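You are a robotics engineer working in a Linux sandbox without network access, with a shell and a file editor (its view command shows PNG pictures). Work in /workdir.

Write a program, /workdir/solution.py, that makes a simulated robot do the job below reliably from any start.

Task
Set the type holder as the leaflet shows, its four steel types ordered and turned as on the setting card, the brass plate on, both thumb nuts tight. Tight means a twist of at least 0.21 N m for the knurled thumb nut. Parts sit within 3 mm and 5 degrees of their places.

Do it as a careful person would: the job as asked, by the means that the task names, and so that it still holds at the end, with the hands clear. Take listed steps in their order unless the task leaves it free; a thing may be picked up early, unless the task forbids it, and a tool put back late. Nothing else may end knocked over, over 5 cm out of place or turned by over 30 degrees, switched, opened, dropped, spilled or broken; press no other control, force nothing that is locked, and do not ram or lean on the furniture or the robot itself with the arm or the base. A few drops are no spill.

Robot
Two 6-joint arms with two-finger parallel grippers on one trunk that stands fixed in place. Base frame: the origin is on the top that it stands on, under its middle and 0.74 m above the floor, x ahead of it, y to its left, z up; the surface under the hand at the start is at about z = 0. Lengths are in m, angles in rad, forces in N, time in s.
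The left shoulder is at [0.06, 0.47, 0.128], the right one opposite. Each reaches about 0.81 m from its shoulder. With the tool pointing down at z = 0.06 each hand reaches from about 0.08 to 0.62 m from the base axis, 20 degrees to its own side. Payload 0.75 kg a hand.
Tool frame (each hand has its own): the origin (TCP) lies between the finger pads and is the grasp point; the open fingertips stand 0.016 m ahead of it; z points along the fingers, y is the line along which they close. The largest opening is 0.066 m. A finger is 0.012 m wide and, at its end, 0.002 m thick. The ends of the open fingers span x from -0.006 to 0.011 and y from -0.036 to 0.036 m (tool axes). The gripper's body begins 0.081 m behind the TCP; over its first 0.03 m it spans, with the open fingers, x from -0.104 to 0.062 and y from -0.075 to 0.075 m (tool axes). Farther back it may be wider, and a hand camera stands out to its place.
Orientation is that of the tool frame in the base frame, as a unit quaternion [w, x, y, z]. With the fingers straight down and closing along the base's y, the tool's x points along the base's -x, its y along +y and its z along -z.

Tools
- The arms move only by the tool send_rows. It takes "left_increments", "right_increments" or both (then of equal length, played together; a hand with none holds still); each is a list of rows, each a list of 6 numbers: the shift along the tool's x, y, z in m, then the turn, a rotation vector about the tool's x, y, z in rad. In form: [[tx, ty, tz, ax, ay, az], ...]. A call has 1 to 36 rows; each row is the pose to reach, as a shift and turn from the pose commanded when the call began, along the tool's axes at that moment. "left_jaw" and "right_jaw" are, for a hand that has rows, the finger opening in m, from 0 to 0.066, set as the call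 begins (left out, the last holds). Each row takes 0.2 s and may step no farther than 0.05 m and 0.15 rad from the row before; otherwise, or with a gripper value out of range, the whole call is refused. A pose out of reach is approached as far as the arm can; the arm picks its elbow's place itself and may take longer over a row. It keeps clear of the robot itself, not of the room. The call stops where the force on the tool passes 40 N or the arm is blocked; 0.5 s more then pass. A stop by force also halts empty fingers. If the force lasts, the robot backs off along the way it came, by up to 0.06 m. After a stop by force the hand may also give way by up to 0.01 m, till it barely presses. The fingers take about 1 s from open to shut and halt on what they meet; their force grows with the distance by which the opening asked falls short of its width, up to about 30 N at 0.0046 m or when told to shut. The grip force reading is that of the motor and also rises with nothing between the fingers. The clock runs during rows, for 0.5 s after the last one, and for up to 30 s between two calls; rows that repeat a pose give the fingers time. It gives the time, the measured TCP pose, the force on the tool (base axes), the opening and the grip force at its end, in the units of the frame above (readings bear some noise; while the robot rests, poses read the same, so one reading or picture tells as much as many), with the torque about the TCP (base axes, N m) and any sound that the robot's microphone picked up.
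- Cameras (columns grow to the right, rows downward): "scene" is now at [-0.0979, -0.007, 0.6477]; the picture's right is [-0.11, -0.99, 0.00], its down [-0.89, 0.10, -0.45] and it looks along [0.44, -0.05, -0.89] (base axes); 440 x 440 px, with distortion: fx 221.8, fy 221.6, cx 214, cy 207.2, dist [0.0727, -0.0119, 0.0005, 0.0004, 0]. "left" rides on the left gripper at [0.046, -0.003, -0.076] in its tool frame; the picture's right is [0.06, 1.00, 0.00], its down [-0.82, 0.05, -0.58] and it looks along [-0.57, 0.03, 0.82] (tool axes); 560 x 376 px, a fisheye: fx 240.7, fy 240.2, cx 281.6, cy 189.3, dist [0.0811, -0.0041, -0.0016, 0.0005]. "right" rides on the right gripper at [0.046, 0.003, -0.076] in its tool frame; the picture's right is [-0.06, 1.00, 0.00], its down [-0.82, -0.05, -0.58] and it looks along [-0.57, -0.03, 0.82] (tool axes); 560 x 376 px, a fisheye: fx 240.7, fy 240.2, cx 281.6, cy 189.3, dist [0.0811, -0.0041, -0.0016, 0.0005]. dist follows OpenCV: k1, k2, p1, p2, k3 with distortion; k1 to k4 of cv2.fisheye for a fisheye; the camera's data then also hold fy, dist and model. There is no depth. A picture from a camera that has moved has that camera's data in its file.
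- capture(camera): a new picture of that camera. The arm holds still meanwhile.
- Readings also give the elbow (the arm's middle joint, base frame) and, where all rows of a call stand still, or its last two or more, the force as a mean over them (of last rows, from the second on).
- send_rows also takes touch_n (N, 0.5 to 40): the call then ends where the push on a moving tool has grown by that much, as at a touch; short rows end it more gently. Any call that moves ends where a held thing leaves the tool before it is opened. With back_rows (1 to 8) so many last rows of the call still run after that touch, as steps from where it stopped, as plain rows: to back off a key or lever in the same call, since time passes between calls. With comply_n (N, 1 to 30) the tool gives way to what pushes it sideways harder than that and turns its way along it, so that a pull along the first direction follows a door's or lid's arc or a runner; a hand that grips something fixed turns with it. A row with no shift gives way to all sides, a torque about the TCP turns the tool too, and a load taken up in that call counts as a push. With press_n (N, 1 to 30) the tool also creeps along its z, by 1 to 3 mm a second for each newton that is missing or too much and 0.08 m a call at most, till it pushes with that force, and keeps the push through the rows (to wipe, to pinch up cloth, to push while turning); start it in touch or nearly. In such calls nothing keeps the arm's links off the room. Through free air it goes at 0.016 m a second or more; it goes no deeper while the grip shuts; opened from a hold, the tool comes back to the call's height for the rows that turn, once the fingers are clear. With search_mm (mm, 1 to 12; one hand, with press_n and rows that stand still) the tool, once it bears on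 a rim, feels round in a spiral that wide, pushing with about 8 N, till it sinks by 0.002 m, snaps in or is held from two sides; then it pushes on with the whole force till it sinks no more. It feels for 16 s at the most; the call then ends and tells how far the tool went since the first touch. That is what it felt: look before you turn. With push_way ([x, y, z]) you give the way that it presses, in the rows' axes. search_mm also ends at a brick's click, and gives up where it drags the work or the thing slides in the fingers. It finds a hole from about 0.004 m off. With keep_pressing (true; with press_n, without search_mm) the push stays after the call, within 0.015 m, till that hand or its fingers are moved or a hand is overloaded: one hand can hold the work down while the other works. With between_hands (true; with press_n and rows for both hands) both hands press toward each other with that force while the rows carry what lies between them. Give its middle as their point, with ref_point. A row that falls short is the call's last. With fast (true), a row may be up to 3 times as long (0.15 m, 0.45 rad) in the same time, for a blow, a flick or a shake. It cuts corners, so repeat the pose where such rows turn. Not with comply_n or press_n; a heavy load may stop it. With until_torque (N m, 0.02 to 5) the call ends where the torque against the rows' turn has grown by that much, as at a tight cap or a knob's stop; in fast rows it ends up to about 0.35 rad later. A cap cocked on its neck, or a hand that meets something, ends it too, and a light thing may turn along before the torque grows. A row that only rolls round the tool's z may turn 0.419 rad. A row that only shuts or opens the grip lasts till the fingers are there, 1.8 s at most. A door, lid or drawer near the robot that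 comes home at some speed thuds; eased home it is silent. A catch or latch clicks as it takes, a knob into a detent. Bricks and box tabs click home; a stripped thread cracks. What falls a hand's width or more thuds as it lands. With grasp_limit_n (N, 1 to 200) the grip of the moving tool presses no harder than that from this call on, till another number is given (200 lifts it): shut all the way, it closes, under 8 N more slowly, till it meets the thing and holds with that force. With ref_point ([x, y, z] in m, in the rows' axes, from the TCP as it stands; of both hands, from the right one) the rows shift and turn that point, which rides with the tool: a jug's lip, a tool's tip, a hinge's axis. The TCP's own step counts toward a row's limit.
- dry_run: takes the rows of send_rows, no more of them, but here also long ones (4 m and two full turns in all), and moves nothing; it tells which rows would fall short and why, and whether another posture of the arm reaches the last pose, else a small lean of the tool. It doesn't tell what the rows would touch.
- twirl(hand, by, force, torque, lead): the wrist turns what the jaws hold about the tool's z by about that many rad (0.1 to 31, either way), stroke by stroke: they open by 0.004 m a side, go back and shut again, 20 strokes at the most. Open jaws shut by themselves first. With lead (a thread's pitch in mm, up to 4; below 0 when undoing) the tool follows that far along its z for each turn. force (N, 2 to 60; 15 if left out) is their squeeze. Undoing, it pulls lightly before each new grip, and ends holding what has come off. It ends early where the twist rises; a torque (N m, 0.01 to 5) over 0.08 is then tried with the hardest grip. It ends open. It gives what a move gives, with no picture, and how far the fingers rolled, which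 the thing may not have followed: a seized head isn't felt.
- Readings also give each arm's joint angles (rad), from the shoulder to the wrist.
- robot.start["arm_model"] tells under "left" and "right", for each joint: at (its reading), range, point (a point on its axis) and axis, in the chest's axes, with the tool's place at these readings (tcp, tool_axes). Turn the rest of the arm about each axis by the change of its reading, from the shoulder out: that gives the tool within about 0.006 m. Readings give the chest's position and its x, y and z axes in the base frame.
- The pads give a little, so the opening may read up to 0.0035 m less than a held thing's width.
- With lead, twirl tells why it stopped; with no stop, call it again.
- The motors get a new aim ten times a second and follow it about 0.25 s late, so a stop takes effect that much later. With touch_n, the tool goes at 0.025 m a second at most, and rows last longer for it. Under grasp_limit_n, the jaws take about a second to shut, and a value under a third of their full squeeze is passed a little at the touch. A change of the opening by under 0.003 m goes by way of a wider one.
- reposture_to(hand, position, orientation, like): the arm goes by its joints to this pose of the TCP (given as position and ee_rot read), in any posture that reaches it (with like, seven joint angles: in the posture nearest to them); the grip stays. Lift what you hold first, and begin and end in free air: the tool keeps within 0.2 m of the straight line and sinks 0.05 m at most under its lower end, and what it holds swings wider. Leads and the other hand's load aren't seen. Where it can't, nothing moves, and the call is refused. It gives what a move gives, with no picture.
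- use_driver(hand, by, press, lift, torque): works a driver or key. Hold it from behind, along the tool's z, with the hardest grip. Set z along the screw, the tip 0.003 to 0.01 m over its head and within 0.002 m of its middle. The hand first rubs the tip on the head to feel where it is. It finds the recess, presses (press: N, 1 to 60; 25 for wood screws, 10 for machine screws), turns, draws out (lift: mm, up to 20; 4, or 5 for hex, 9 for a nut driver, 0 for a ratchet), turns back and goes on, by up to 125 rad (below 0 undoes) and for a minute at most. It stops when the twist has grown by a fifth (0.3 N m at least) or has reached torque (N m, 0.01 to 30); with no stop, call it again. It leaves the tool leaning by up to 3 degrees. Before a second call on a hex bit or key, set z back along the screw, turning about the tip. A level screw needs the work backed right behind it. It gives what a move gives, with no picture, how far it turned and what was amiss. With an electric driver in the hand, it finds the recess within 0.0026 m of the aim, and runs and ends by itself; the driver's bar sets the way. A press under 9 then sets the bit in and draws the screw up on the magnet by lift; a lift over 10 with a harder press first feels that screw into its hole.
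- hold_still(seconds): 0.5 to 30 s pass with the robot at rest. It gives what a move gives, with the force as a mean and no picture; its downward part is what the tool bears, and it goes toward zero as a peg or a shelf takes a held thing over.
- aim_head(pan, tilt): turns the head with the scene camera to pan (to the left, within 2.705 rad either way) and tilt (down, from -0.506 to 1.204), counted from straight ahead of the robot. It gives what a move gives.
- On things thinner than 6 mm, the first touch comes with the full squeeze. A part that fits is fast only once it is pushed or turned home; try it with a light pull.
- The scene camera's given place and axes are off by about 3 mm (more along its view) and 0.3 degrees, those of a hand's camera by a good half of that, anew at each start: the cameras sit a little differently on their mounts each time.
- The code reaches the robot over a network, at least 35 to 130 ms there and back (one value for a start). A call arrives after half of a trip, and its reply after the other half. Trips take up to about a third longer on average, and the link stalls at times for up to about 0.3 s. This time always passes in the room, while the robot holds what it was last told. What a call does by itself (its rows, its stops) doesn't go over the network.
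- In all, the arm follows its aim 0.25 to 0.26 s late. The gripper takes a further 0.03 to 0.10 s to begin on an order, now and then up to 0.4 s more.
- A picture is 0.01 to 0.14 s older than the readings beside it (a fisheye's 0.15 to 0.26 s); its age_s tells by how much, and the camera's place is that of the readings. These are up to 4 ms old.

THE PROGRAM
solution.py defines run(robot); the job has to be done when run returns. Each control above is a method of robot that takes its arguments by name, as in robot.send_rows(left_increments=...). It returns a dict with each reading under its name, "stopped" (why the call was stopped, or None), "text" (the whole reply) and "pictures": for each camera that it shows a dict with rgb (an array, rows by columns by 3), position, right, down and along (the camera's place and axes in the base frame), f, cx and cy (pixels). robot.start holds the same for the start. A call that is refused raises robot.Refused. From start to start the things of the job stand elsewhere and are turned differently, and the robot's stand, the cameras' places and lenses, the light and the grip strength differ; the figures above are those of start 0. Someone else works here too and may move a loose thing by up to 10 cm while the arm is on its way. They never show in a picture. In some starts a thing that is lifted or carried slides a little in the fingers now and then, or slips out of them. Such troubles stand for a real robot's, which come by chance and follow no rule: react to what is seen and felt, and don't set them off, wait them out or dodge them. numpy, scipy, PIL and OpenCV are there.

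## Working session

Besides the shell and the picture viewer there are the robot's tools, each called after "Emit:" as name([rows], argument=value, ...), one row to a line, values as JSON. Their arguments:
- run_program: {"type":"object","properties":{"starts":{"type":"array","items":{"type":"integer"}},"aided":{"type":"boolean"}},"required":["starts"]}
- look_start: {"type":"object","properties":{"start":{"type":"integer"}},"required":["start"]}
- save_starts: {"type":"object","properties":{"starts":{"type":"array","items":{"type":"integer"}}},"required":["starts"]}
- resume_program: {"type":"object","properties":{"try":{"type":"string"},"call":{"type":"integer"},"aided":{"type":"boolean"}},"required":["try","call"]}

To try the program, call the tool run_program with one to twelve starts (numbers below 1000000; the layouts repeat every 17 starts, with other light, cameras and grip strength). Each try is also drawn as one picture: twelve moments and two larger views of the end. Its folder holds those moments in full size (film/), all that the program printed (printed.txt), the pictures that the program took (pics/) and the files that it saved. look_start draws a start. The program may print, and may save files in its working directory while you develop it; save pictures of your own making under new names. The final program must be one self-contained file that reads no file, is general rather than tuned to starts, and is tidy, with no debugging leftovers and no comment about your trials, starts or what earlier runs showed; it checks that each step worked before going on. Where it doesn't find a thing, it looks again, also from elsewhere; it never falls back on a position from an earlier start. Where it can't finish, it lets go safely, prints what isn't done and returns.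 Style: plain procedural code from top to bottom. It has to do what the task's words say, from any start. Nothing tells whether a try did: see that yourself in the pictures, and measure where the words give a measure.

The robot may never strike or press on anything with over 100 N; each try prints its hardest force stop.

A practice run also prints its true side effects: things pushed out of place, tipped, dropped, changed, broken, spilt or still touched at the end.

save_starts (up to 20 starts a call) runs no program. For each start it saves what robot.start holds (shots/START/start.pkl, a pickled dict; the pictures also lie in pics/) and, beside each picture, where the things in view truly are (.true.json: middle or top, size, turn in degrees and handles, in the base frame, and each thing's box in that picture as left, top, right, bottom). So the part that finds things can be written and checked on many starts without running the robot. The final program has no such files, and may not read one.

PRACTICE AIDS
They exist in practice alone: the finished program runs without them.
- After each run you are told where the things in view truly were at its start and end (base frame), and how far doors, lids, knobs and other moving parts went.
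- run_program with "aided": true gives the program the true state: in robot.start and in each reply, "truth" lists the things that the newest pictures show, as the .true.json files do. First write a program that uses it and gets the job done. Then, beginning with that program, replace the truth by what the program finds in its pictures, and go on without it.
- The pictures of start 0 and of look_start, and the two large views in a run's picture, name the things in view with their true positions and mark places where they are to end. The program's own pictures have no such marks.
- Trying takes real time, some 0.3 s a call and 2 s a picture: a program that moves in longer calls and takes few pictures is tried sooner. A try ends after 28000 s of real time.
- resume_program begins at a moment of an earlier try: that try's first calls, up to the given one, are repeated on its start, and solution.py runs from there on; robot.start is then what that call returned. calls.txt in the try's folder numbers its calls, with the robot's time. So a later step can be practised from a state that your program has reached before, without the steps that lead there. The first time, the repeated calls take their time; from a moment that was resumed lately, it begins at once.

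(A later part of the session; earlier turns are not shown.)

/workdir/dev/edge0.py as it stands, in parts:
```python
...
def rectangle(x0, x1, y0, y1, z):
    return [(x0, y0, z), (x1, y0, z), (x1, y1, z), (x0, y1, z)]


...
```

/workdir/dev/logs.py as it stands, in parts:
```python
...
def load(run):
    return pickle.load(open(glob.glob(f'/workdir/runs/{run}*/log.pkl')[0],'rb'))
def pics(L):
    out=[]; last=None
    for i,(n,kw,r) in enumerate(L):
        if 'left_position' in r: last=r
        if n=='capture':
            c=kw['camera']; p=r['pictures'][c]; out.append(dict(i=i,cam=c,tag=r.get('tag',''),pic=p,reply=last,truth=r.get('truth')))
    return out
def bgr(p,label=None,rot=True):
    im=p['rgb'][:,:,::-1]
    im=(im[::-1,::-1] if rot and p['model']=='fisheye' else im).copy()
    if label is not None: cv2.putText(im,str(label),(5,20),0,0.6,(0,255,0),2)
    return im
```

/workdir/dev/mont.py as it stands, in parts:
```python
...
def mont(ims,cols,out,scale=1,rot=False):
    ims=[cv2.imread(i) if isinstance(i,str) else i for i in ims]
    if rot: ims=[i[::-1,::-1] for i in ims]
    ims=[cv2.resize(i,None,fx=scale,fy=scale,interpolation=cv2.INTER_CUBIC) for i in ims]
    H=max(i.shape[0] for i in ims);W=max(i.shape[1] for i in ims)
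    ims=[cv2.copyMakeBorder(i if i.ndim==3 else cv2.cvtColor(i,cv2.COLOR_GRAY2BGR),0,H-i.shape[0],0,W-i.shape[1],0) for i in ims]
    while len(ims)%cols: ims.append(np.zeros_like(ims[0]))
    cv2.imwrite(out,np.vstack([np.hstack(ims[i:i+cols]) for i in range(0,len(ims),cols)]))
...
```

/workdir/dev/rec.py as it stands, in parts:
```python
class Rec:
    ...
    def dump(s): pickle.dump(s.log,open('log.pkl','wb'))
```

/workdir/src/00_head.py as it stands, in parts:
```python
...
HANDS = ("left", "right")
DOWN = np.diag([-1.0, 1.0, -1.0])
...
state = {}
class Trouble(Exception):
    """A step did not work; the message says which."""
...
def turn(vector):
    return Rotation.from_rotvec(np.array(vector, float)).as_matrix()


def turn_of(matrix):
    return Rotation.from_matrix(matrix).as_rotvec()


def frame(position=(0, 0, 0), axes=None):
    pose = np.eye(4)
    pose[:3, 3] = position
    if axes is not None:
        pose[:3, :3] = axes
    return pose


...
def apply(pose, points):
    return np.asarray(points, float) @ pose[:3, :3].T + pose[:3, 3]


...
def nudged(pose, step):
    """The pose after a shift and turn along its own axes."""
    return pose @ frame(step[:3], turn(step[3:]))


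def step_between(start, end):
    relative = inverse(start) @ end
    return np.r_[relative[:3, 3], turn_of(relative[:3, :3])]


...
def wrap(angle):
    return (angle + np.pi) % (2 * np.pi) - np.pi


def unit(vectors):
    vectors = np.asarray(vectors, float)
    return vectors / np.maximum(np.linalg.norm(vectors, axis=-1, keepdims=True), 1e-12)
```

```bash
cd /workdir && cat dev/tools.py dev/logs.py dev/rec.py dev/ex1.py dev/ex2.py dev/t2.py dev/p1.py dev/param.py dev/mont.py dev/crop.py; ls v pics start0 start0/pics shots/0 shots/0/pics
```

```text
from logs import *
from mont import mont
from crop import crop
np.set_printoptions(precision=4,suppress=True,linewidth=180)
def rp(r,h):
    w,x,y,z=r[h+'_ee_rot']; return frame(r[h+'_position'],Rotation.from_quat([x,y,z,w]).as_matrix())
def overlay(view,items,scale=3,box=None,label=None,pad=15,gamma=0.8,showmask=False):
    im=view['rgb'][:,:,::-1].copy()
    if showmask: im[~view['mask']]=im[~view['mask']]//2+np.array([60,0,0],np.uint8)
    outs=[outline_in(view,m,p) for m,p in items]
    if box is None:
        allp=np.vstack([o[1] for o in outs]+[np.zeros((0,2))])
        if not len(allp): allp=np.array([[280,188.]])
        box=(int(allp[:,0].min()-pad),int(allp[:,1].min()-pad),int(allp[:,0].max()+pad),int(allp[:,1].max()+pad))
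    elif box=='all': box=(0,0,im.shape[1],im.shape[0])
    elif np.isscalar(box):
        c=outs[0][1].mean(0) if len(outs[0][1]) else np.array([280,188]); box=(int(c[0]-box),int(c[1]-box),int(c[0]+box),int(c[1]+box))
    o=crop(im,*box,scale,grid=False,gamma=gamma)
    for e,px,n in outs:
        for ee,q in zip(e,px):
            c={0:(0,255,255),1:(0,255,0),-1:(255,120,0)}[int(ee[6])]
            cv2.circle(o,(int((q[0]-box[0])*scale*16),int((q[1]-box[1])*scale*16)),16,c,-1,cv2.LINE_AA,4)
    if view['model']=='fisheye': o=o[::-1,::-1].copy()
    if label is not None: cv2.putText(o,str(label),(3,14),0,0.5,(0,0,255),2)
    return o
import pickle,glob,cv2,numpy as np
def load(run):
    return pickle.load(open(glob.glob(f'/workdir/runs/{run}*/log.pkl')[0],'rb'))
def pics(L):
    out=[]; last=None
    for i,(n,kw,r) in enumerate(L):
        if 'left_position' in r: last=r
        if n=='capture':
            c=kw['camera']; p=r['pictures'][c]; out.append(dict(i=i,cam=c,tag=r.get('tag',''),pic=p,reply=last,truth=r.get('truth')))
    return out
def bgr(p,label=None,rot=True):
    im=p['rgb'][:,:,::-1]
    im=(im[::-1,::-1] if rot and p['model']=='fisheye' else im).copy()
    if label is not None: cv2.putText(im,str(label),(5,20),0,0.6,(0,255,0),2)
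    return im
class Rec:
    def __init__(s,robot):
        s._r=robot; s.start=robot.start; s.Refused=robot.Refused; s.log=[('start',{},robot.start)]
    def __getattr__(s,n):
        f=getattr(s._r,n)
        def g(**kw):
            r=f(**kw); s.log.append((n,kw,r)); return r
        return g
    def dump(s): pickle.dump(s.log,open('log.pkl','wb'))
import pickle, time
def tool(x,y,z,yaw=0,lean=(0,0,0)):
    return frame((x,y,z),turn(lean)@turn((0,0,yaw))@DOWN)
def ok(h,T):
    q=solve(h,T)
    return q is not None and np.all(q>state['arm'][h]['range'][:,0]+0.03) and np.all(q<state['arm'][h]['range'][:,1]-0.03)
def go(h,T,pic=None,**kw):
    if not ok(h,T): print('skip',h,T[:3,3],pic); return False
    r=move(h,T,**kw); e=step_between(T,read_pose(h))
    print(len(state['robot'].log),h,T[:3,3].round(3),'err',(e*1000).round(1),r['stopped'],r['time_s'],pic)
    if pic: snap(h,pic)
    return True
def snap(c,tag):
    r=state['robot'].capture(camera=c); r['tag']=tag
def run(robot):
    robot=Rec(robot); set_up(robot)
    try: body(robot)
    finally: robot.dump()
def body(robot):
    go('left',tool(0.2,0.47,0.3)); go('right',tool(0.2,-0.47,0.3)); snap('scene','all')
    tr=robot.log[-1][2]['truth']; tr=tr['things'] if isinstance(tr,dict) else tr
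    P=[t['centre'] for t in tr if 'plate' in t['name']][0]
    hx,hy=P[0]+0.037,P[1]+0.26
    types=[t for t in tr if 'steel' in t['name']]; nuts=[t for t in tr if 'nut' in t['name']]
    for h,s in (('right',-1),('left',1)):
        go(h,tool(hx,hy,0.17),'holder')
        go(h,tool(hx-0.05,hy,0.12),'holder')
        go(h,tool(hx,hy+0.04*s,0.10),'holder')
        go(h,tool(hx,hy+0.04*s,0.10,-s*np.pi/4),'holder')
        go(h,tool(hx,hy+0.04*s,0.10,-s*np.pi/2),'holder')
        go(h,tool(hx,hy+0.13*s,0.12,-s*np.pi/2),'holder')
        go(h,tool(hx,hy+0.04*s,0.16,-s*np.pi/2),'holder')
        go(h,tool(hx,hy+0.04*s,0.12,-s*np.pi),'holder')
        go(h,tool(hx+0.06,hy+0.04*s,0.12,-s*np.pi),'holder')
        go(h,tool(hx,hy+0.04*s,0.12,-s*1.3*np.pi),'holder')
        go(h,tool(hx,hy+0.04*s,0.12,s*np.pi/2),'holder')
        for t in types+nuts:
            x,y,z=t['centre']
            if (y>0.06)!=(h=='left'): continue
            if not go(h,tool(x,y,0.14),t['name']): continue
            zz=0.07 if 'steel' in t['name'] else 0.04
            a=wrap(np.radians(t['yaw'])*4)/4
            go(h,tool(x,y,zz,a),t['name'])
            if 'steel' in t['name']: go(h,tool(x,y,zz+0.01,a-s*2.2),t['name'])
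            go(h,tool(x,y,0.14))
        if h=='right':
            go(h,tool(P[0],P[1],0.12),'plate'); go(h,tool(P[0]-0.06,P[1],0.06),'plate')
            go(h,tool(P[0],P[1],0.12,np.pi/2),'plate'); go(h,tool(P[0],P[1],0.05,np.pi/2),'plate')
            go(h,tool(P[0],P[1],0.14,np.pi/2))
        go(h,tool(0.03,0.22*s,0.14,-s*np.pi/2),'post')
        go(h,tool(0.2,0.3*s,0.2))
        go(h,tool(0.0,0.25*s,0.08,-s*2.8))
        for j in (0.05,0.035,0.025,0.014,0.0,0.066):
            state['reply']=robot.send_rows(**{h+'_increments':[[0.]*6],h+'_jaw':j}); snap(h,'jaw')
        go(h,tool(0.2,0.3*s,0.2))
        go(h,tool(0.2,0.47*s,0.3))
    go('right',tool(0.2,-0.15,0.15)); go('left',tool(0.2,0.15,0.2,-np.pi/2),'other')
import pickle, time
def tool(x,y,z,yaw=0,lean=(0,0,0)):
    return frame((x,y,z),turn(lean)@turn((0,0,yaw))@DOWN)
def snap(c,tag):
    r=state['robot'].capture(camera=c); r['tag']=tag
def run(robot):
    robot=Rec(robot); set_up(robot)
    try: body(robot)
    finally: robot.dump()
def body(robot):
    move('left',tool(0.2,0.47,0.3)); move('right',tool(0.2,-0.47,0.3)); snap('scene','all')
    tr=robot.log[-1][2]['truth']; tr=tr['things'] if isinstance(tr,dict) else tr
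    P=[t['centre'] for t in tr if 'plate' in t['name']][0]
    hx,hy=P[0]+0.037,P[1]+0.26
    h,s=('right',-1) if hy<0.03 else ('left',1)
    move(h,tool(hx,hy+0.07*s,0.2,-s*np.pi/2)); move(h,tool(hx,hy+0.07*s,0.125,-s*np.pi/2)); snap(h,'j-1')
    q=read_angles(h)+state['lead'][h]
    for j in range(6):
        for d in [-5,1,1,1,1,1,1,1,1,-1,-1,-1,-1,-1,-1,3]:
            q2=q.copy(); q2[j]+=d*(0.008 if j in (0,3) else 0.011)
            st=step_between(forward(h,q)[0],forward(h,q2)[0]); q=q2
            state['reply']=robot.send_rows(**{h+'_increments':[st.tolist()]}); snap(h,'j%d'%j)
    rng=np.random.default_rng(1)
    T=tool(hx,hy+0.07*s,0.125,-s*np.pi/2)
    for i in range(24):
        move(h,nudged(T,np.r_[rng.normal(size=3)*0.005,rng.normal(size=3)*0.02])); snap(h,'rand')
exec(open('/workdir/dev/lib0.py').read()); exec(open('/workdir/dev/param.py').read())
T0=dict(sw=.009,sz=.026,hw=.007,hz=.041)
def type_m(d):
    g=type('o',(),d); sh=(-g.sw,g.sw,-g.sw,g.sw,0,g.sz); hd=(-g.hw,g.hw,-g.hw,g.hw,g.sz,g.hz)
    def m(eye): return np.vstack([box_edges(sh,eye,0,.5,spacing=.00213),box_edges(hd,eye,-1,.5,spacing=.00213)]),[sh,hd]
    return m
_,fits=pickle.load(open('/workdir/v/holder.pkl','rb')); fits={(r,i):T for r,i,T in fits}
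items=[]; m=type_m(T0); mh=holder_m(H1)
for run,H in (('005_start0',upright(.25,-.03,0,0)),('005_start4',upright(.3,.07,0,0))):
    tr=json.load(open(f'/workdir/shots/{run[9:]}/pics/000_scene.true.json'))['things'][:4] if (json:=__import__('json')) else 0
    corr={}
    for v in iter_views(run):
        h=v['hand']
        if (run,v['i']) in fits:
            T=fits[run,v['i']]; v['camera']=H@inverse(T)@v['camera']; corr[h]=(H@inverse(T))[:3,:3]; tight=True
        elif v['tag']=='steel type':
            c=v['tool'][:3,3]; v['camera']=frame(c-corr[h]@c,corr[h])@v['camera']; tight=False
        else: continue
        for k,t in enumerate(tr):
            P=upright(*t['centre'][:2],0,np.radians(t['yaw']+90)); c=apply(inverse(v['camera'])@P,[0,0,.02])
            if np.linalg.norm(c)>.2 or not unmasked(v,project(v,apply(inverse(v['camera'])@P,[(x,y,z) for x in (-.012,.012) for y in (-.012,.012) for z in (0,.043)]))).all(): continue
            cs=search(v,m,[P@upright(0,0,z,0) for z in (-.005,0,.005)],16,1,stride=1)
            T,s=fit([v],m,cs[0][1],near(P,.01,.01),(4,3,2,2))
            vv={a:b for a,b in v.items() if not isinstance(a,tuple)}; vv['k']=k
            if s>.4: items.append([[vv],T,near(P,.003 if tight else .01,.006 if tight else .012)])
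print(len(items))
d=param_fit(type_m,T0,items,['sz','hw','hz'],(3,3,3,2,2,2),verbose=False)
d=param_fit(type_m,d,items,['sw','sz','hw','hz'],(2,2,2),verbose=False); m=type_m(d)
mont([overlay(it[0][0],[(m,it[1])],3,35,it[0][0]['i']) for it in items[:27]],9,'/workdir/v/a.png')
g=(np.arange(160)-79.5)*1e-4; B,A=np.meshgrid(-g,g,indexing='ij'); acc=[[] for _ in range(4)]
for (v,),T,_ in items:
    loc=inverse(v['camera'])@T; eye=inverse(loc)[:3,3]-[0,0,.043]
    if unit(eye)[2]<.8: continue
    im=sample(v['grey'],project(v,apply(loc,np.dstack([B,-A,0*A+.043])))); acc[v['k']].append(im/np.percentile(im[20:-20,20:-20],95))
out=[np.clip(np.mean(a,0)*230,0,255).astype(np.uint8) for a in acc]; print([len(a) for a in acc]); np.save('/workdir/v/glyphs.npy',np.array(out))
mont(out,4,'/workdir/v/b.png',2.5)
exec(open('/workdir/dev/lib0.py').read()); exec(open('/workdir/dev/param.py').read())
import json
P0=dict(px=.016,py=.1,pz=.006,ww=.0075,pitch=.026,hy=.086,hr=.004)
def plate_m(d):
    g=type('o',(),d); b=(-g.px,g.px,-g.py,g.py,0,g.pz)
    def m(eye):
        rows=[box_edges(b,eye,1,.5,spacing=.00413,channel=BRASS)]
        for k in (-1.5,-.5,.5,1.5): rows.append(lines(rectangle(-g.ww,g.ww,k*g.pitch-g.ww,k*g.pitch+g.ww,g.pz),side=-1,spacing=.00413))
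        for s in (-1,1): rows.append(ring(0,s*g.hy,g.pz,g.hr,12,0))
        return np.vstack(rows),[b]
    return m
items=[]; m=plate_m(P0); nv=[]
for run in ('005_start0','005_start4'):
    tr=json.load(open(f'/workdir/shots/{run[9:]}/pics/000_scene.true.json'))['things']
    for v in iter_views(run,sel=lambda p:p['tag']=='plate'):
        P=upright(*tr[4]['centre'][:2],.014,0)
        cs=search(v,m,[P@upright(0,0,z,a) for z in (-.005,0,.005) for a in (-.05,0,.05)],30,1)
        T,s=fit([v],m,cs[0][1],near(P,.02,.05),(8,6,4,3,2,2)); print(s)
        items.append([[{a:b for a,b in v.items() if not isinstance(a,tuple)}],T,near(P,.02,.05)])
d=param_fit(plate_m,P0,items,['px','ww','pitch','hy','hr'],(4,3,3,3,2,2,2),verbose=False); m=plate_m(d)
mont([overlay(items[k][0][0],[(m,items[k][1])],2.4,b,k,gamma=.55) for k,b in ((0,(120,20,420,150)),(1,(130,120,430,250)),(4,(120,20,420,150)),(5,(130,120,430,250)))]+[overlay(items[k][0][0],[(m,items[k][1])],2.4,(140,0,440,300),k,gamma=.55) for k in (3,7)],2,'/workdir/v/a.png')
def param_fit(make,d,items,free,reaches,verbose=True,sig=0.003):
    # items: list of [views, pose, prior]
    d=dict(d); d0=dict(d)
    for reach in reaches:
        m=make(d); ms=[make(dict(d,**{k:d[k]+1e-6})) for k in free]; n=len(free); blocks=[]
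        for it in items:
            views,pose,prior=it; R=[];JP=[];JD=[];W=[]
            for v in views:
                loc=inverse(v['camera'])@pose; eye=inverse(loc)[:3,3]; e,b=m(eye)
                px=project(v,apply(loc,e[:,:3])); nr=unit(project(v,apply(loc,e[:,:3]+1e-4*e[:,3:6]))-px)[:,::-1]*(1,-1)
                k=~hidden(e[:,:3],eye,b)&unmasked(v,px)
                if not k.any(): continue
                o,pw=match(v,e[k],px[k],nr[k],reach); R.append(-o); W.append(pw*e[k,8])
                f=lambda L,ee:((project(v,apply(L,ee[k,:3]))-px[k])*nr[k]).sum(1) if len(ee)==len(e) else np.zeros(k.sum())
                JP.append(np.array([f(nudged(loc,1e-6*np.eye(6)[j]),e) for j in range(6)]).T/1e-6)
                JD.append(np.array([f(loc,mm(eye)[0]) for mm in ms]).T/1e-6)
            pr=prior(pose); PJ=np.array([prior(nudged(pose,1e-6*np.eye(6)[j]))-pr for j in range(6)]).T/1e-6
            blocks.append((np.concatenate(R),np.vstack(JP),np.vstack(JD),np.concatenate(W),pr,PJ))
        sd=np.zeros(n); sp=np.zeros((len(items),6))
        for sc in (.6,.4,.3,.3):
            A=np.eye(n)/sig**2; bb=np.array([d[k]-d0[k] for k in free])/sig**2; st=[]
            for i,(r,jp,jd,w,pr,PJ) in enumerate(blocks):
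                w=w/(1+((r+jp@sp[i]+jd@sd)/(sc*reach))**2)**2
                Hp=(jp.T*w)@jp+PJ.T@PJ; Hx=(jp.T*w)@jd; gp=(jp.T*w)@r+PJ.T@pr; Hi=np.linalg.inv(Hp)
                A+=(jd.T*w)@jd-Hx.T@Hi@Hx; bb+=(jd.T*w)@r-Hx.T@Hi@gp; st.append((Hi,Hx,gp))
            sd=-np.linalg.solve(A,bb); sp=np.array([-Hi@(gp+Hx@sd) for Hi,Hx,gp in st])
        for k,s in zip(free,sd): d[k]+=s
        for it,s in zip(items,sp): it[1]=nudged(it[1],s)
        if verbose: print(reach,'score',round(np.mean([(w*np.exp(-(r+jp@s+jd@sd)**2)).sum()/w.sum() for (r,jp,jd,w,_,_),s in zip(blocks,sp)]),3))
    print({k:round(float(v)*1000,2) for k,v in d.items()})
    return d
import sys,cv2,numpy as np
def mont(ims,cols,out,scale=1,rot=False):
    ims=[cv2.imread(i) if isinstance(i,str) else i for i in ims]
    if rot: ims=[i[::-1,::-1] for i in ims]
    ims=[cv2.resize(i,None,fx=scale,fy=scale,interpolation=cv2.INTER_CUBIC) for i in ims]
    H=max(i.shape[0] for i in ims);W=max(i.shape[1] for i in ims)
    ims=[cv2.copyMakeBorder(i if i.ndim==3 else cv2.cvtColor(i,cv2.COLOR_GRAY2BGR),0,H-i.shape[0],0,W-i.shape[1],0) for i in ims]
    while len(ims)%cols: ims.append(np.zeros_like(ims[0]))
    cv2.imwrite(out,np.vstack([np.hstack(ims[i:i+cols]) for i in range(0,len(ims),cols)]))
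if __name__=='__main__':
    mont(sys.argv[5:],int(sys.argv[2]),sys.argv[1],float(sys.argv[3]),int(sys.argv[4]))
import sys,cv2,numpy as np
def crop(im,x0,y0,x1,y1,s,grid=True,gamma=1.0):
    if isinstance(im,str): im=cv2.imread(im)
    M=np.array([[s,0,-x0*s],[0,s,-y0*s]],float)
    o=cv2.warpAffine(im,M,(int((x1-x0)*s),int((y1-y0)*s)),flags=cv2.INTER_CUBIC)
    if gamma!=1: o=(255*(o/255.)**gamma).astype(np.uint8)
    if grid:
        for x in range(-(-x0//10)*10,x1,10):
            cv2.line(o,(int((x-x0)*s),0),(int((x-x0)*s),6),(0,255,0)); 
            if x%20==0: cv2.putText(o,str(x),(int((x-x0)*s)-10,18),0,0.4,(0,255,0))
        for y in range(-(-y0//10)*10,y1,10):
            cv2.line(o,(0,int((y-y0)*s)),(6,int((y-y0)*s)),(0,255,0)); cv2.putText(o,str(y),(8,int((y-y0)*s)+4),0,0.4,(0,255,0))
    return o
pics:

shots/0:
pics
start.pkl

shots/0/pics:
000_left.json
000_left.png
000_left.true.json
000_right.json
000_right.png
000_right.true.json
000_scene.json
000_scene.png
000_scene.true.json

start0:
pics

start0/pics:
000_left.json
000_left.png
000_right.json
000_right.png
000_scene.json
000_scene.png

v:
a.png
b.png
glyphs.npy
holder.pkl
k0.npy
k10.npy
k2.npy
k3.npy
m0.png
m1.png
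m2.png
o.npy
s0.png
```

View /workdir/start0/pics/000_scene.png

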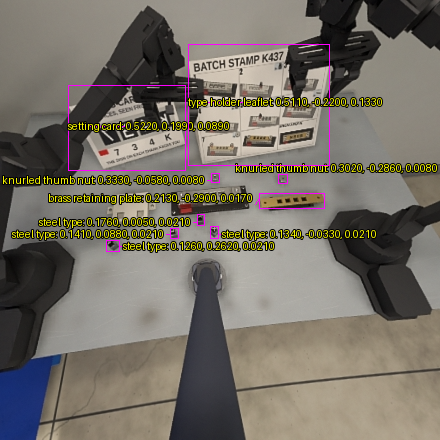

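```bash
cd /workdir && cat > /tmp/a.py <<'E'
import sys; sys.path.insert(0,'/workdir/dev')
from logs import *; from mont import mont
ims=[]
for run in ('005_start0','005_start4'):
    P=pics(load(run)); print([(p['i'],p['tag'][:5]) for p in P if 'nut' in p['tag'] or p['cam']=='scene'])
    ims+=[bgr(p['pic'],p['i']) for p in P if 'nut' in p['tag']][:4]
    ims+=[bgr(P[1]['pic'],P[1]['i'])]
mont(ims[:9],3,'v/a.png')
E
python3 /tmp/a.py; python3 -c "
import importlib
for m in ('torch','sklearn','numba','jax','skimage'):
    print(m, importlib.util.find_spec(m) is not None)
import cv2,numpy,scipy;print(cv2.__version__,numpy.__version__,scipy.__version__)"
```

```text
[(3, 'all'), (44, 'knurl'), (46, 'knurl'), (49, 'knurl'), (51, 'knurl')]
[(3, 'all'), (33, 'knurl'), (35, 'knurl'), (38, 'knurl'), (40, 'knurl')]Traceback (most recent call last):
  File "<string>", line 4, in <module>
    print(m, importlib.util.find_spec(m) is not None)
             ^^^^^^^^^^^^^^
AttributeError: module 'importlib' has no attribute 'util'
```

View /workdir/v/a.png

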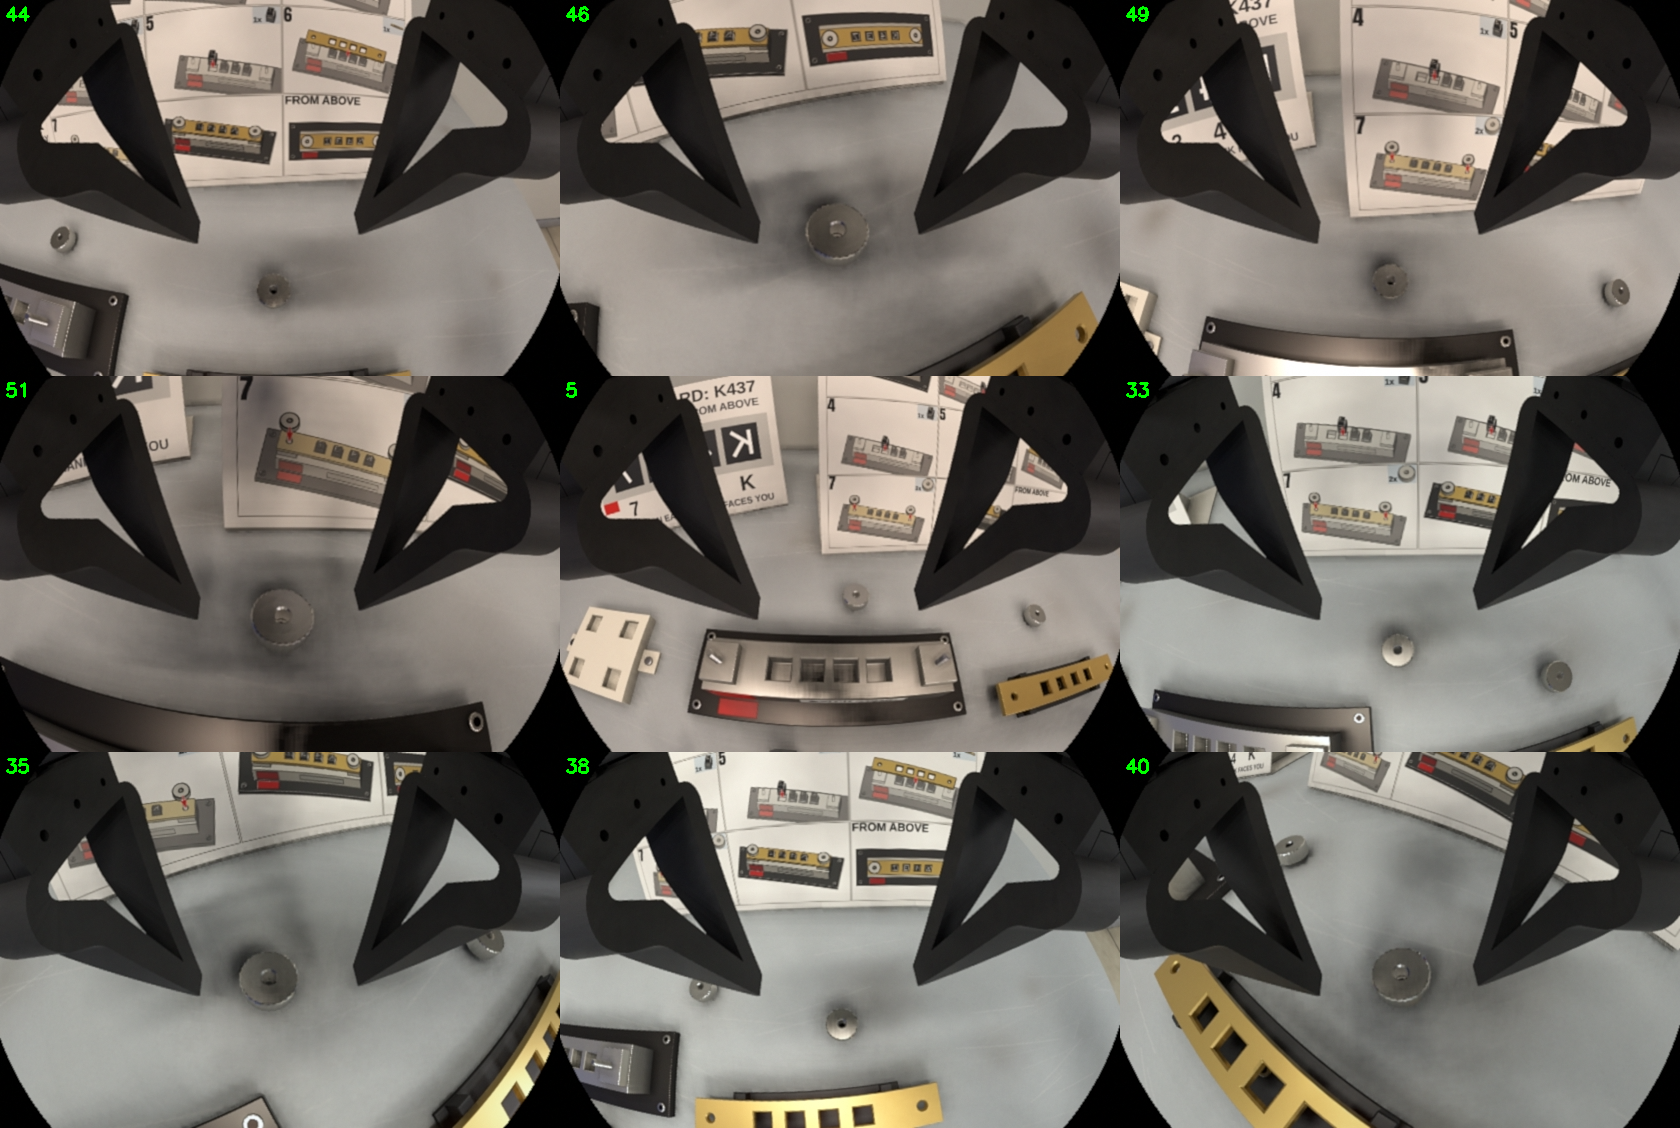

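```bash
cd /workdir && cat > /tmp/a.py <<'E'
import json,glob,numpy as np,cv2,sys
sys.path.insert(0,'dev'); from mont import mont
ims=[]
for s in range(17):
    T={}
    for f in sorted(glob.glob(f'shots/{s}/pics/*.true.json'))[::-1]:
        for t in json.load(open(f))['things']:
            T[t['name'],tuple(t['centre'])]=t
    if s==0: print([t for t in T.values() if 'card' in t['name'] or 'leaf' in t['name']])
    print(s,[(t['name'][:4],t['centre'][:2],t['yaw'],t.get('tilt')) for t in T.values() if 'card' in t['name'] or 'leaf' in t['name']],len(T))
    im=np.full((300,400,3),255,np.uint8); P=lambda x,y:(int(200-y*280),int(250-x*280))
    for sy in (-1,1): cv2.circle(im,P(.06,.47*sy),int(.585*280),(220,220,220)); cv2.circle(im,P(.06,.47*sy),18,(90,90,90),-1)
    cv2.circle(im,P(0,0),12,(90,90,90),-1)
    for t in T.values():
        x,y,z=t['centre']; a=np.radians(t['yaw']); sx,sy=t['size'][:2]
        c=[P(x+u*sx/2*np.cos(a)-v*sy/2*np.sin(a),y+u*sx/2*np.sin(a)+v*sy/2*np.cos(a)) for u,v in((1,1),(1,-1),(-1,-1),(-1,1))]
        col=(0,0,255) if 'steel' in t['name'] else (255,0,0) if 'nut' in t['name'] else (0,150,200) if 'plate' in t['name'] else (0,150,0)
        cv2.polylines(im,[np.array(c)],True,col,2 if z<.05 else 1)
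        if 'plate' in t['name']:
            hx,hy=x+.037,y+.26; cv2.rectangle(im,P(hx-.042,hy-.125),P(hx+.042,hy+.125),(0,0,0)); cv2.rectangle(im,P(hx-.041,hy+.195),P(hx+.051,hy+.305),(128,128,128))
    cv2.putText(im,str(s),(5,20),0,.6,(0,0,0),2); cv2.rectangle(im,(0,0),(399,299),(0,0,0)); ims.append(im)
mont(ims,4,'v/a.png')
E
python3 /tmp/a.py
```

```text
[{'name': 'setting card', 'centre': [0.522, 0.199, 0.089], 'size': [0.3, 0.143, 0.179], 'yaw': -73.0, 'tilt': 0, 'foot_top_z': [0.0, 0.179], 'box': [279, 123, 499, 321]}, {'name': 'type holder leaflet', 'centre': [0.511, -0.22, 0.133], 'size': [0.42, 0.193, 0.265], 'yaw': -85.0, 'tilt': 0, 'foot_top_z': [0.0, 0.265], 'box': [31, 116, 262, 388]}]
0 [('sett', [0.522, 0.199], -73.0, 0), ('type', [0.511, -0.22], -85.0, 0)] 9
1 [('type', [0.539, -0.273], -83.0, 0), ('sett', [0.468, 0.126], -97.0, 0)] 9
2 [('type', [0.462, -0.129], -99.0, 0), ('sett', [0.538, 0.3], -91.0, 0)] 9
3 [('sett', [0.491, 0.354], -109.0, 0), ('type', [0.46, -0.129], -86.0, 0)] 9
4 [('type', [0.573, -0.188], -96.0, 0), ('sett', [0.571, 0.345], -77.0, 0)] 9
5 [('type', [0.387, -0.341], -97.0, 0), ('sett', [0.351, 0.145], -82.0, 0)] 9
6 [('type', [0.583, -0.274], -90.0, 0), ('sett', [0.64, 0.193], -91.0, 0)] 9
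7 [('sett', [0.569, 0.258], -94.0, 0), ('type', [0.581, -0.29], -84.0, 0)] 9
8 [('type', [0.43, -0.166], -92.0, 0), ('sett', [0.357, 0.254], -99.0, 0)] 9
9 [('type', [0.472, -0.241], -103.0, 0), ('sett', [0.518, 0.241], -105.0, 0)] 9
10 [('type', [0.478, -0.265], -89.0, 0), ('sett', [0.59, 0.14], -86.0, 0)] 9
11 [('type', [0.46, -0.128], -83.0, 0), ('sett', [0.4, 0.275], -82.0, 0)] 9
12 [('type', [0.546, -0.12], -92.0, 0), ('sett', [0.557, 0.318], -79.0, 0)] 9
13 [('type', [0.586, -0.146], -98.0, 0), ('sett', [0.553, 0.304], -91.0, 0)] 9
14 [('sett', [0.425, 0.284], -113.0, 0), ('type', [0.548, -0.244], -82.0, 0)] 9
15 [('sett', [0.485, 0.307], -97.0, 0), ('type', [0.474, -0.077], -90.0, 0)] 9
16 [('sett', [0.52, 0.197], -75.0, 0), ('type', [0.471, -0.275], -97.0, 0)] 9
```

View /workdir/v/a.png

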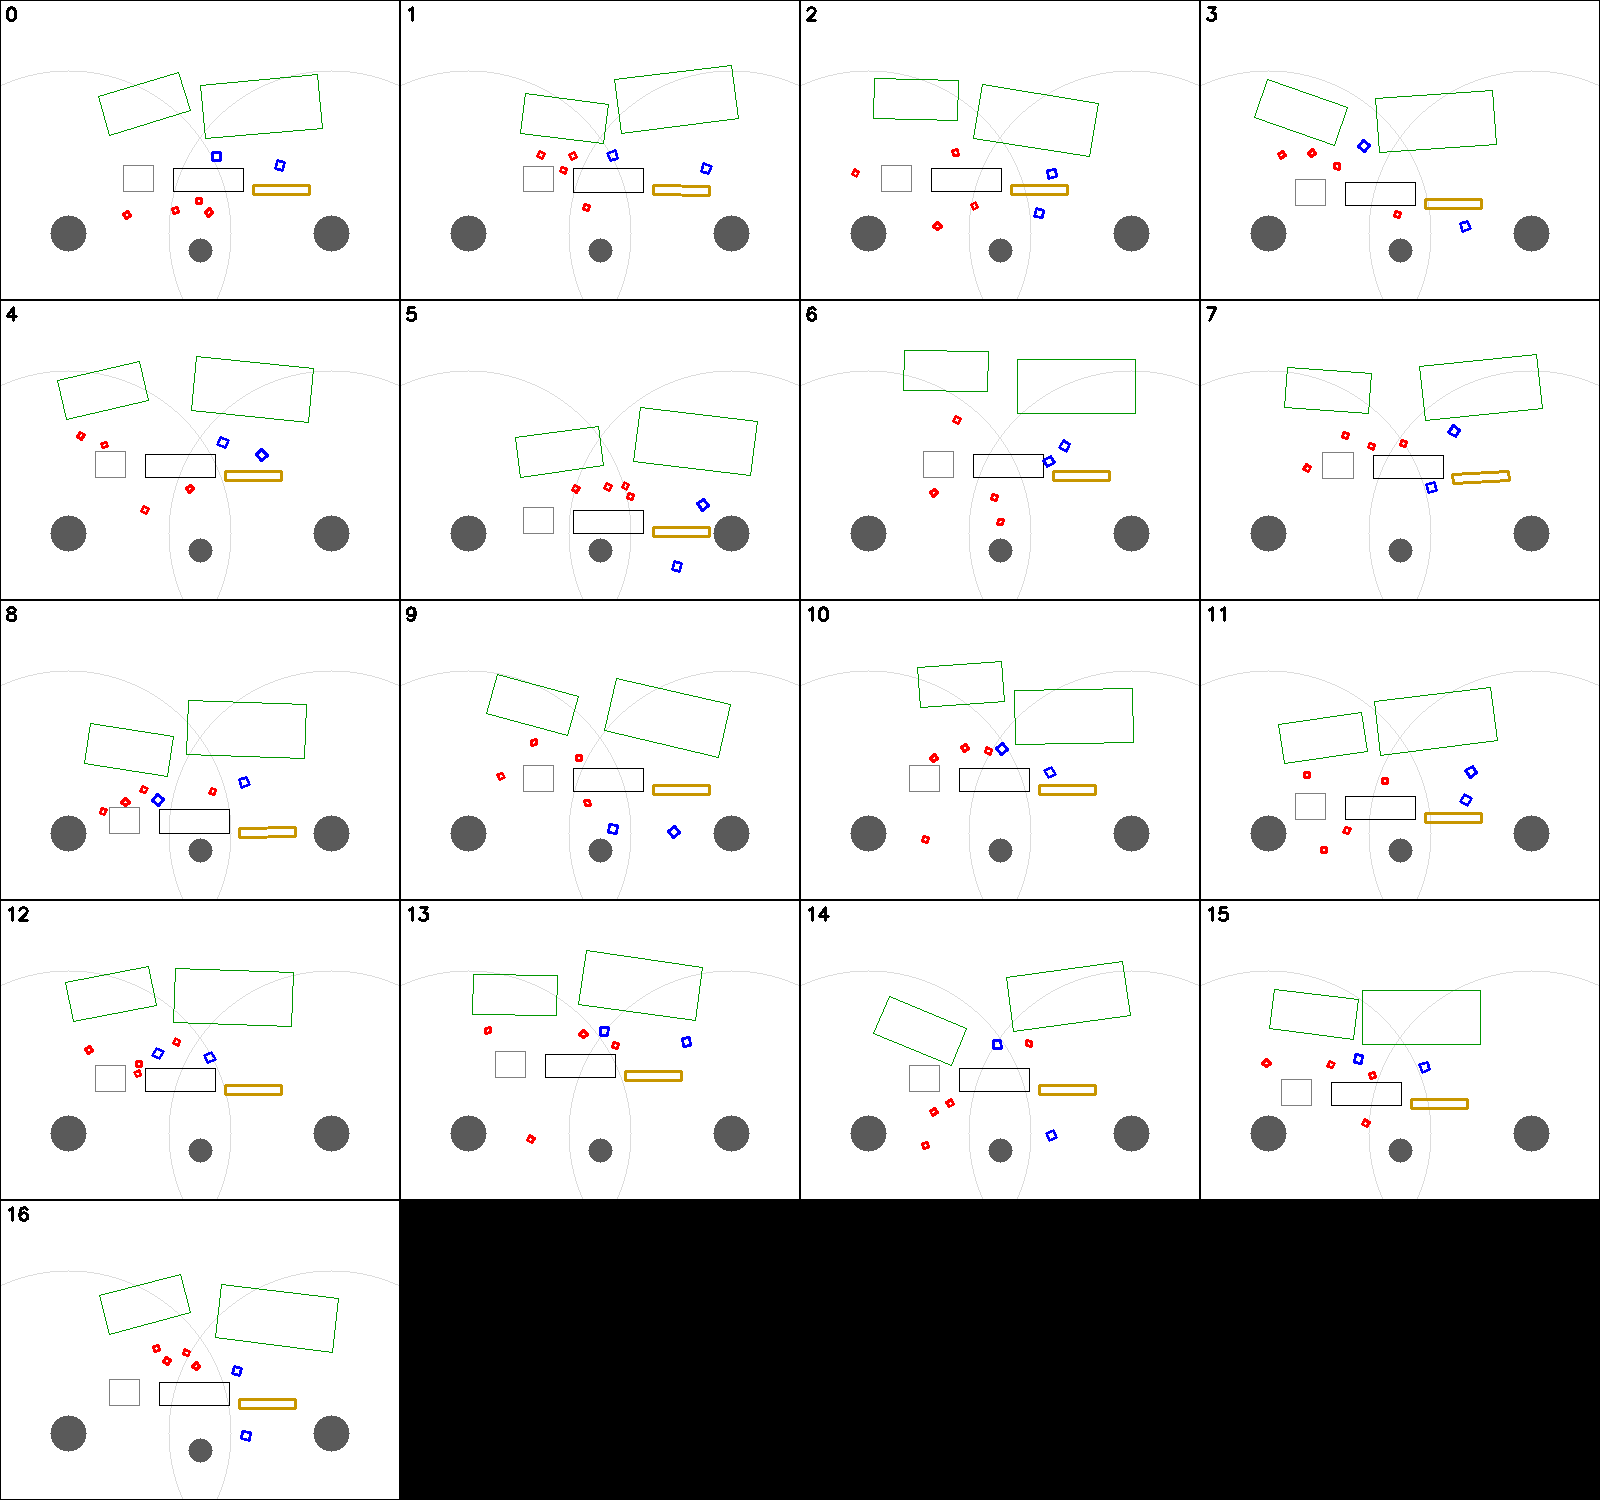

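```bash
cd /workdir && cat > src/10_arms.py <<'E'
# ---------------------------------------------------------------- arms

JOINTS = [0, 1, 3, 4, 5, 6]
DEAD_BAND = np.array([0.005, 0.011, 0.008, 0.003, 0.003, 0.006])


def set_up_arm(hand):
    """Notes the arm's joints. Their true angles differ from the readings by offsets that the pictures will tell."""
    start = state["robot"].start
    model, chest = start["arm_model"][hand], np.array(start["chest position"])
    axes = Rotation.from_matrix(np.array(model["tool_axes"]).T).as_matrix()
    state[hand] = dict(
        at=np.array(model["at"])[JOINTS], range=np.array(model["range"])[JOINTS],
        point=np.array(model["point"])[JOINTS] + chest, axis=unit(np.array(model["axis"])[JOINTS]),
        tool=frame(np.array(model["tcp"]) + chest, axes), lead=np.zeros(6),
        offset=np.zeros(6), doubt=np.diag([0.01, 0.02, 0.03, 0.04, 0.05, 0.05]) ** 2, held=None)


def forward(hand, angles):
    """Tool pose and Jacobian at these joint angles."""
    arm = state[hand]
    pose, axes, points = np.eye(4), [], []
    for axis, point, angle in zip(arm["axis"], arm["point"], angles - arm["at"]):
        axes.append(pose[:3, :3] @ axis)
        points.append(apply(pose, point))
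        matrix = turn(axis * angle)
        pose = pose @ frame(point - matrix @ point, matrix)
    pose = pose @ arm["tool"]
    return pose, np.c_[np.cross(axes, pose[:3, 3] - points), axes].T


def solve(hand, goal, angles=None):
    """Joint angles that give the pose, or None where there are none."""
    arm = state[hand]
    fresh = angles is None
    if fresh:
        wrist = goal[:3, 3] - 0.2 * goal[:3, 2] - arm["point"][0]
        waist = np.arctan2(wrist[1], wrist[0]) * np.sign(arm["axis"][0][2])
        angles = np.array([waist, 0.2, 1.4, 0.0, 1.5, 0.0])
        roll = turn_of(forward(hand, angles)[0][:3, :3].T @ goal[:3, :3])[2]
        angles[5] = roll * np.sign(arm["axis"][5] @ arm["tool"][:3, 2])
    for _ in range(25):
        pose, jacobian = forward(hand, angles)
        error = np.r_[goal[:3, 3] - pose[:3, 3], turn_of(goal[:3, :3] @ pose[:3, :3].T)]
        if np.abs(error).max() < 1e-5:
            return np.r_[angles[:5], wrap(angles[5])] if fresh else angles
        step = np.linalg.solve(jacobian.T @ jacobian + 1e-6 * np.eye(6), jacobian.T @ error)
        angles = angles + step * min(1.0, 0.5 / np.abs(step).max())
    return None


def reading(hand, name):
    return state["reply"][hand + "_" + name]


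def read_pose(hand):
    w, x, y, z = reading(hand, "ee_rot")
    return frame(reading(hand, "position"), Rotation.from_quat([x, y, z, w]).as_matrix())


def read_angles(hand, pose=None):
    """The joint readings, refined by the reading of the tool's pose."""
    angles = np.array(reading(hand, "joint angles"))[JOINTS]
    refined = solve(hand, read_pose(hand) if pose is None else pose, angles)
    return angles if refined is None or np.abs(refined - angles).max() > 0.05 else refined


def tool_pose(hand):
    """Where the tool truly is."""
    return forward(hand, read_angles(hand) + state[hand]["offset"])[0]


def path_between(hand, start, end, fractions):
    """Poses on a straight line between two postures; the wrist rolls the way that stays within its range."""
    first, last = forward(hand, start)[0][:3, 3], forward(hand, end)[0][:3, 3]
    shoulder = state[hand]["point"][0]
    poses = []
    for s in fractions:
        pose = forward(hand, start + s * (end - start))[0]
        position = first + s * (last - first)
        a, b = position - shoulder, pose[:3, 3] - shoulder
        swing = wrap(np.arctan2(a[1], a[0]) - np.arctan2(b[1], b[0]))
        poses.append(frame(position, turn((0, 0, swing)) @ pose[:3, :3]))
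    return poses


def send(hand, rows, jaw=None, **options):
    options[hand + "_increments"] = [[float(value) for value in row] for row in rows]
    if jaw is not None:
        options[hand + "_jaw"] = float(jaw)
    state["reply"] = state["robot"].send_rows(**options)
    return state["reply"]["stopped"]


def move(hand, goal, stride=0.04, rest=0, **options):
    """Moves the tool straight to a pose; each joint's command leads by its dead band. Gives why it stopped, if it did."""
    arm = state[hand]
    now, end = read_angles(hand), solve(hand, goal)
    if end is None:
        raise Trouble("a pose is out of the %s arm's reach" % hand)
    end = end - arm["offset"]
    way = np.sign(end - now)
    share = np.clip(np.abs(end - now) / 0.0006 - 1, 0, 1)
    lead = arm["lead"] + share * (way * np.maximum(DEAD_BAND, way * arm["lead"]) - arm["lead"])
    fractions = np.linspace(0, 1, 13)
    poses = path_between(hand, now + lead, end + lead, fractions)
    steps = np.array([step_between(a, b) for a, b in zip(poses, poses[1:])])
    cost = np.maximum(np.linalg.norm(steps[:, :3], axis=1) / stride, np.linalg.norm(steps[:, 3:], axis=1) / 0.11) + 1e-9
    marks = np.linspace(0, cost.sum(), int(cost.sum()) + 2)
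    poses = path_between(hand, now + lead, end + lead, np.interp(marks, np.r_[0, np.cumsum(cost)], fractions))
    poses = poses[int(cost.sum() < 0.5):] + poses[-1:] * rest
    command, stopped = forward(hand, now + arm["lead"])[0], None
    while poses and not stopped:
        part, poses = poses[:26], poses[26:]
        stopped = send(hand, [step_between(command, pose) for pose in part], **options)
        command = part[-1]
    after = read_angles(hand)
    slack = np.clip(end + lead - after, -2 * DEAD_BAND, 2 * DEAD_BAND)
    arm["lead"] = np.where(np.abs(after - now) > 0.0015, np.sign(after - now) * DEAD_BAND, slack)
    return stopped


def settle(hand, goal, tolerance=0.0005, tries=6):
    """Brings the tool to a pose, correcting until the readings agree. Gives the distance that is left."""
    for attempt in range(tries + 1):
        error = step_between(goal, tool_pose(hand))
        left = max(np.linalg.norm(error[:3]), 0.05 * np.linalg.norm(error[3:]))
        if left < tolerance or attempt == tries:
            return left
        move(hand, goal, rest=1)


E
python3 - <<'E'
import re
s=open('/workdir/src/00_head.py').read()
s=s.replace('''    return Rotation.from_rotvec(np.array(vector, float)).as_matrix()''','''    return cv2.Rodrigues(np.array(vector, float))[0]''')
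open('/workdir/src/00_head.py','w').write(s)
E
cat > dev/ex3.py <<'E'
import pickle, time
def tool(x,y,z,yaw=0,lean=(0,0,0)):
    return frame((x,y,z),turn(lean)@turn((0,0,yaw))@DOWN)
def ok(h,T):
    q=solve(h,T)
    return q is not None and np.all(q>state[h]['range'][:,0]+0.08) and np.all(q<state[h]['range'][:,1]-0.08)
def go(h,T,pic=None,**kw):
    if not ok(h,T): print('skip',h,T[:3,3],pic); return False
    r=move(h,T,rest=2 if pic else 0,**kw)
    if r: print(h,T[:3,3],r)
    if pic: snap(h,pic)
    return True
def snap(c,tag):
    r=state['robot'].capture(camera=c); r['tag']=tag
def run(robot):
    cv2.setNumThreads(1)
    robot=Rec(robot); state.update(robot=robot,reply=robot.start)
    for h in HANDS: set_up_arm(h)
    try: body(robot)
    finally: robot.dump()
def body(robot):
    go('left',tool(0.22,0.47,0.3)); go('right',tool(0.22,-0.47,0.3))
    robot.aim_head(pan=0.0,tilt=1.1); robot.hold_still(seconds=0.5); snap('scene','all')
    tr=robot.log[-1][2]['truth']
    P=[t['centre'] for t in tr if 'plate' in t['name']][0]
    hx,hy=P[0]+0.037,P[1]+0.26
    parts=[t for t in tr if 'steel' in t['name'] or 'nut' in t['name']]
    for h,s in (('right',-1),('left',1)):
        for y in (0.42,0.29,0.16,0.03):
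            go(h,tool(0.2,s*y+(0.03 if s>0 else 0),0.2,-s*np.pi/2),'survey')
        T=tool(max(hx,0.13),hy+0.085*s if s>0 else min(hy-0.085,-0.03),0.14,-s*np.pi/2)
        go(h,T,'holder')
        if h=='left':
            rng=np.random.default_rng(1); out=[]
            for i in range(4):
                G=nudged(T,np.r_[rng.normal(size=3)*0.004,rng.normal(size=3)*0.01]); e=[]
                for k in range(5):
                    move(h,G,rest=1); robot.log[-1][2]['tag']=('fine',k,solve(h,G),read_angles(h),state[h]['lead'].copy()); e.append(round(1000*np.linalg.norm(step_between(G,tool_pose(h))[:3]),1))
                out.append(e)
            print(np.array(out).tolist())
        for t in parts:
            x,y,z=t['centre']
            if (y>0.0)!=(h=='left'): continue
            a=np.arctan2(y-0.47*s,x-0.06)
            if np.hypot(y-0.47*s,x-0.06)<0.22: a=a+s*np.pi/2
            if not go(h,tool(x,y,0.13,a),t['name']): continue
            go(h,tool(x,y,0.085,a),t['name'])
            go(h,tool(x,y,0.13,a))
        if h=='right':
            go(h,tool(P[0],P[1],0.12,np.pi/2),'plate')
        go(h,tool(0.22,0.47*s,0.3))
E
cat src/00_head.py src/10_arms.py dev/rec.py dev/ex3.py > solution.py; python3 -c "
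import pickle; s=pickle.load(open('/workdir/shots/0/start.pkl','rb')); print(s['arm_model']['left']); print(s['left_position'],s['left_ee_rot'],s['left_joint angles']); p=s['pictures']['left']; print({k:v for k,v in p.items() if k!='rgb'})"
```

```text
{'at': [0.97302, 0.78278, 0.0, 0.31416, 0.00087, 2.06891, 0.96517], 'range': [[-3.05433, 3.05433], [-1.81514, 1.22173], [0.0, 0.0], [0.03491, 3.10669], [-3.05433, 3.05433], [-1.8326, 2.19911], [-3.05433, 3.05433]], 'point': [[0.06, 0.47, -0.048], [0.06, 0.47, 0.0], [0.06, 0.47, 0.0], [0.2028, 0.2602, 0.1707], [0.303, 0.1131, 0.2619], [0.3531, 0.0395, 0.3076], [0.3516, 0.0416, 0.2029]], 'axis': [[0.0, 0.0, -1.0], [0.8266, 0.5628, 0.0], [0.0, 0.0, 0.0], [0.8266, 0.5628, 0.0], [-0.5008, 0.7356, -0.4562], [0.8268, 0.5625, -0.0007], [0.0143, -0.0198, 0.9997]], 'slides': [False, False, False, False, False, False, False], 'tcp': [0.3503, 0.0435, 0.1079], 'tool_axes': [[-0.9999, 0.0074, 0.0137], [0.0076, 0.9998, 0.0197], [-0.0135, 0.0198, -0.9997]]}
[0.3503, 0.0433, 0.2358] [-0.007, 0.004, 1.0, 0.01] [0.974, 0.784, 0.0, 0.314, 0.0, 2.068, 0.965]
{'position': array([0.3045, 0.0391, 0.3118]), 'right': array([-0.0508,  0.9986,  0.0191]), 'down': array([0.8248, 0.0311, 0.5647]), 'along': array([ 0.5633,  0.0444, -0.8251]), 'f': 240.7, 'cx': 281.6, 'cy': 189.3, 'fy': 240.2, 'dist': array([ 0.0811, -0.0041, -0.0016,  0.0005]), 'model': 'fisheye', 'age_s': 0.19}
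```

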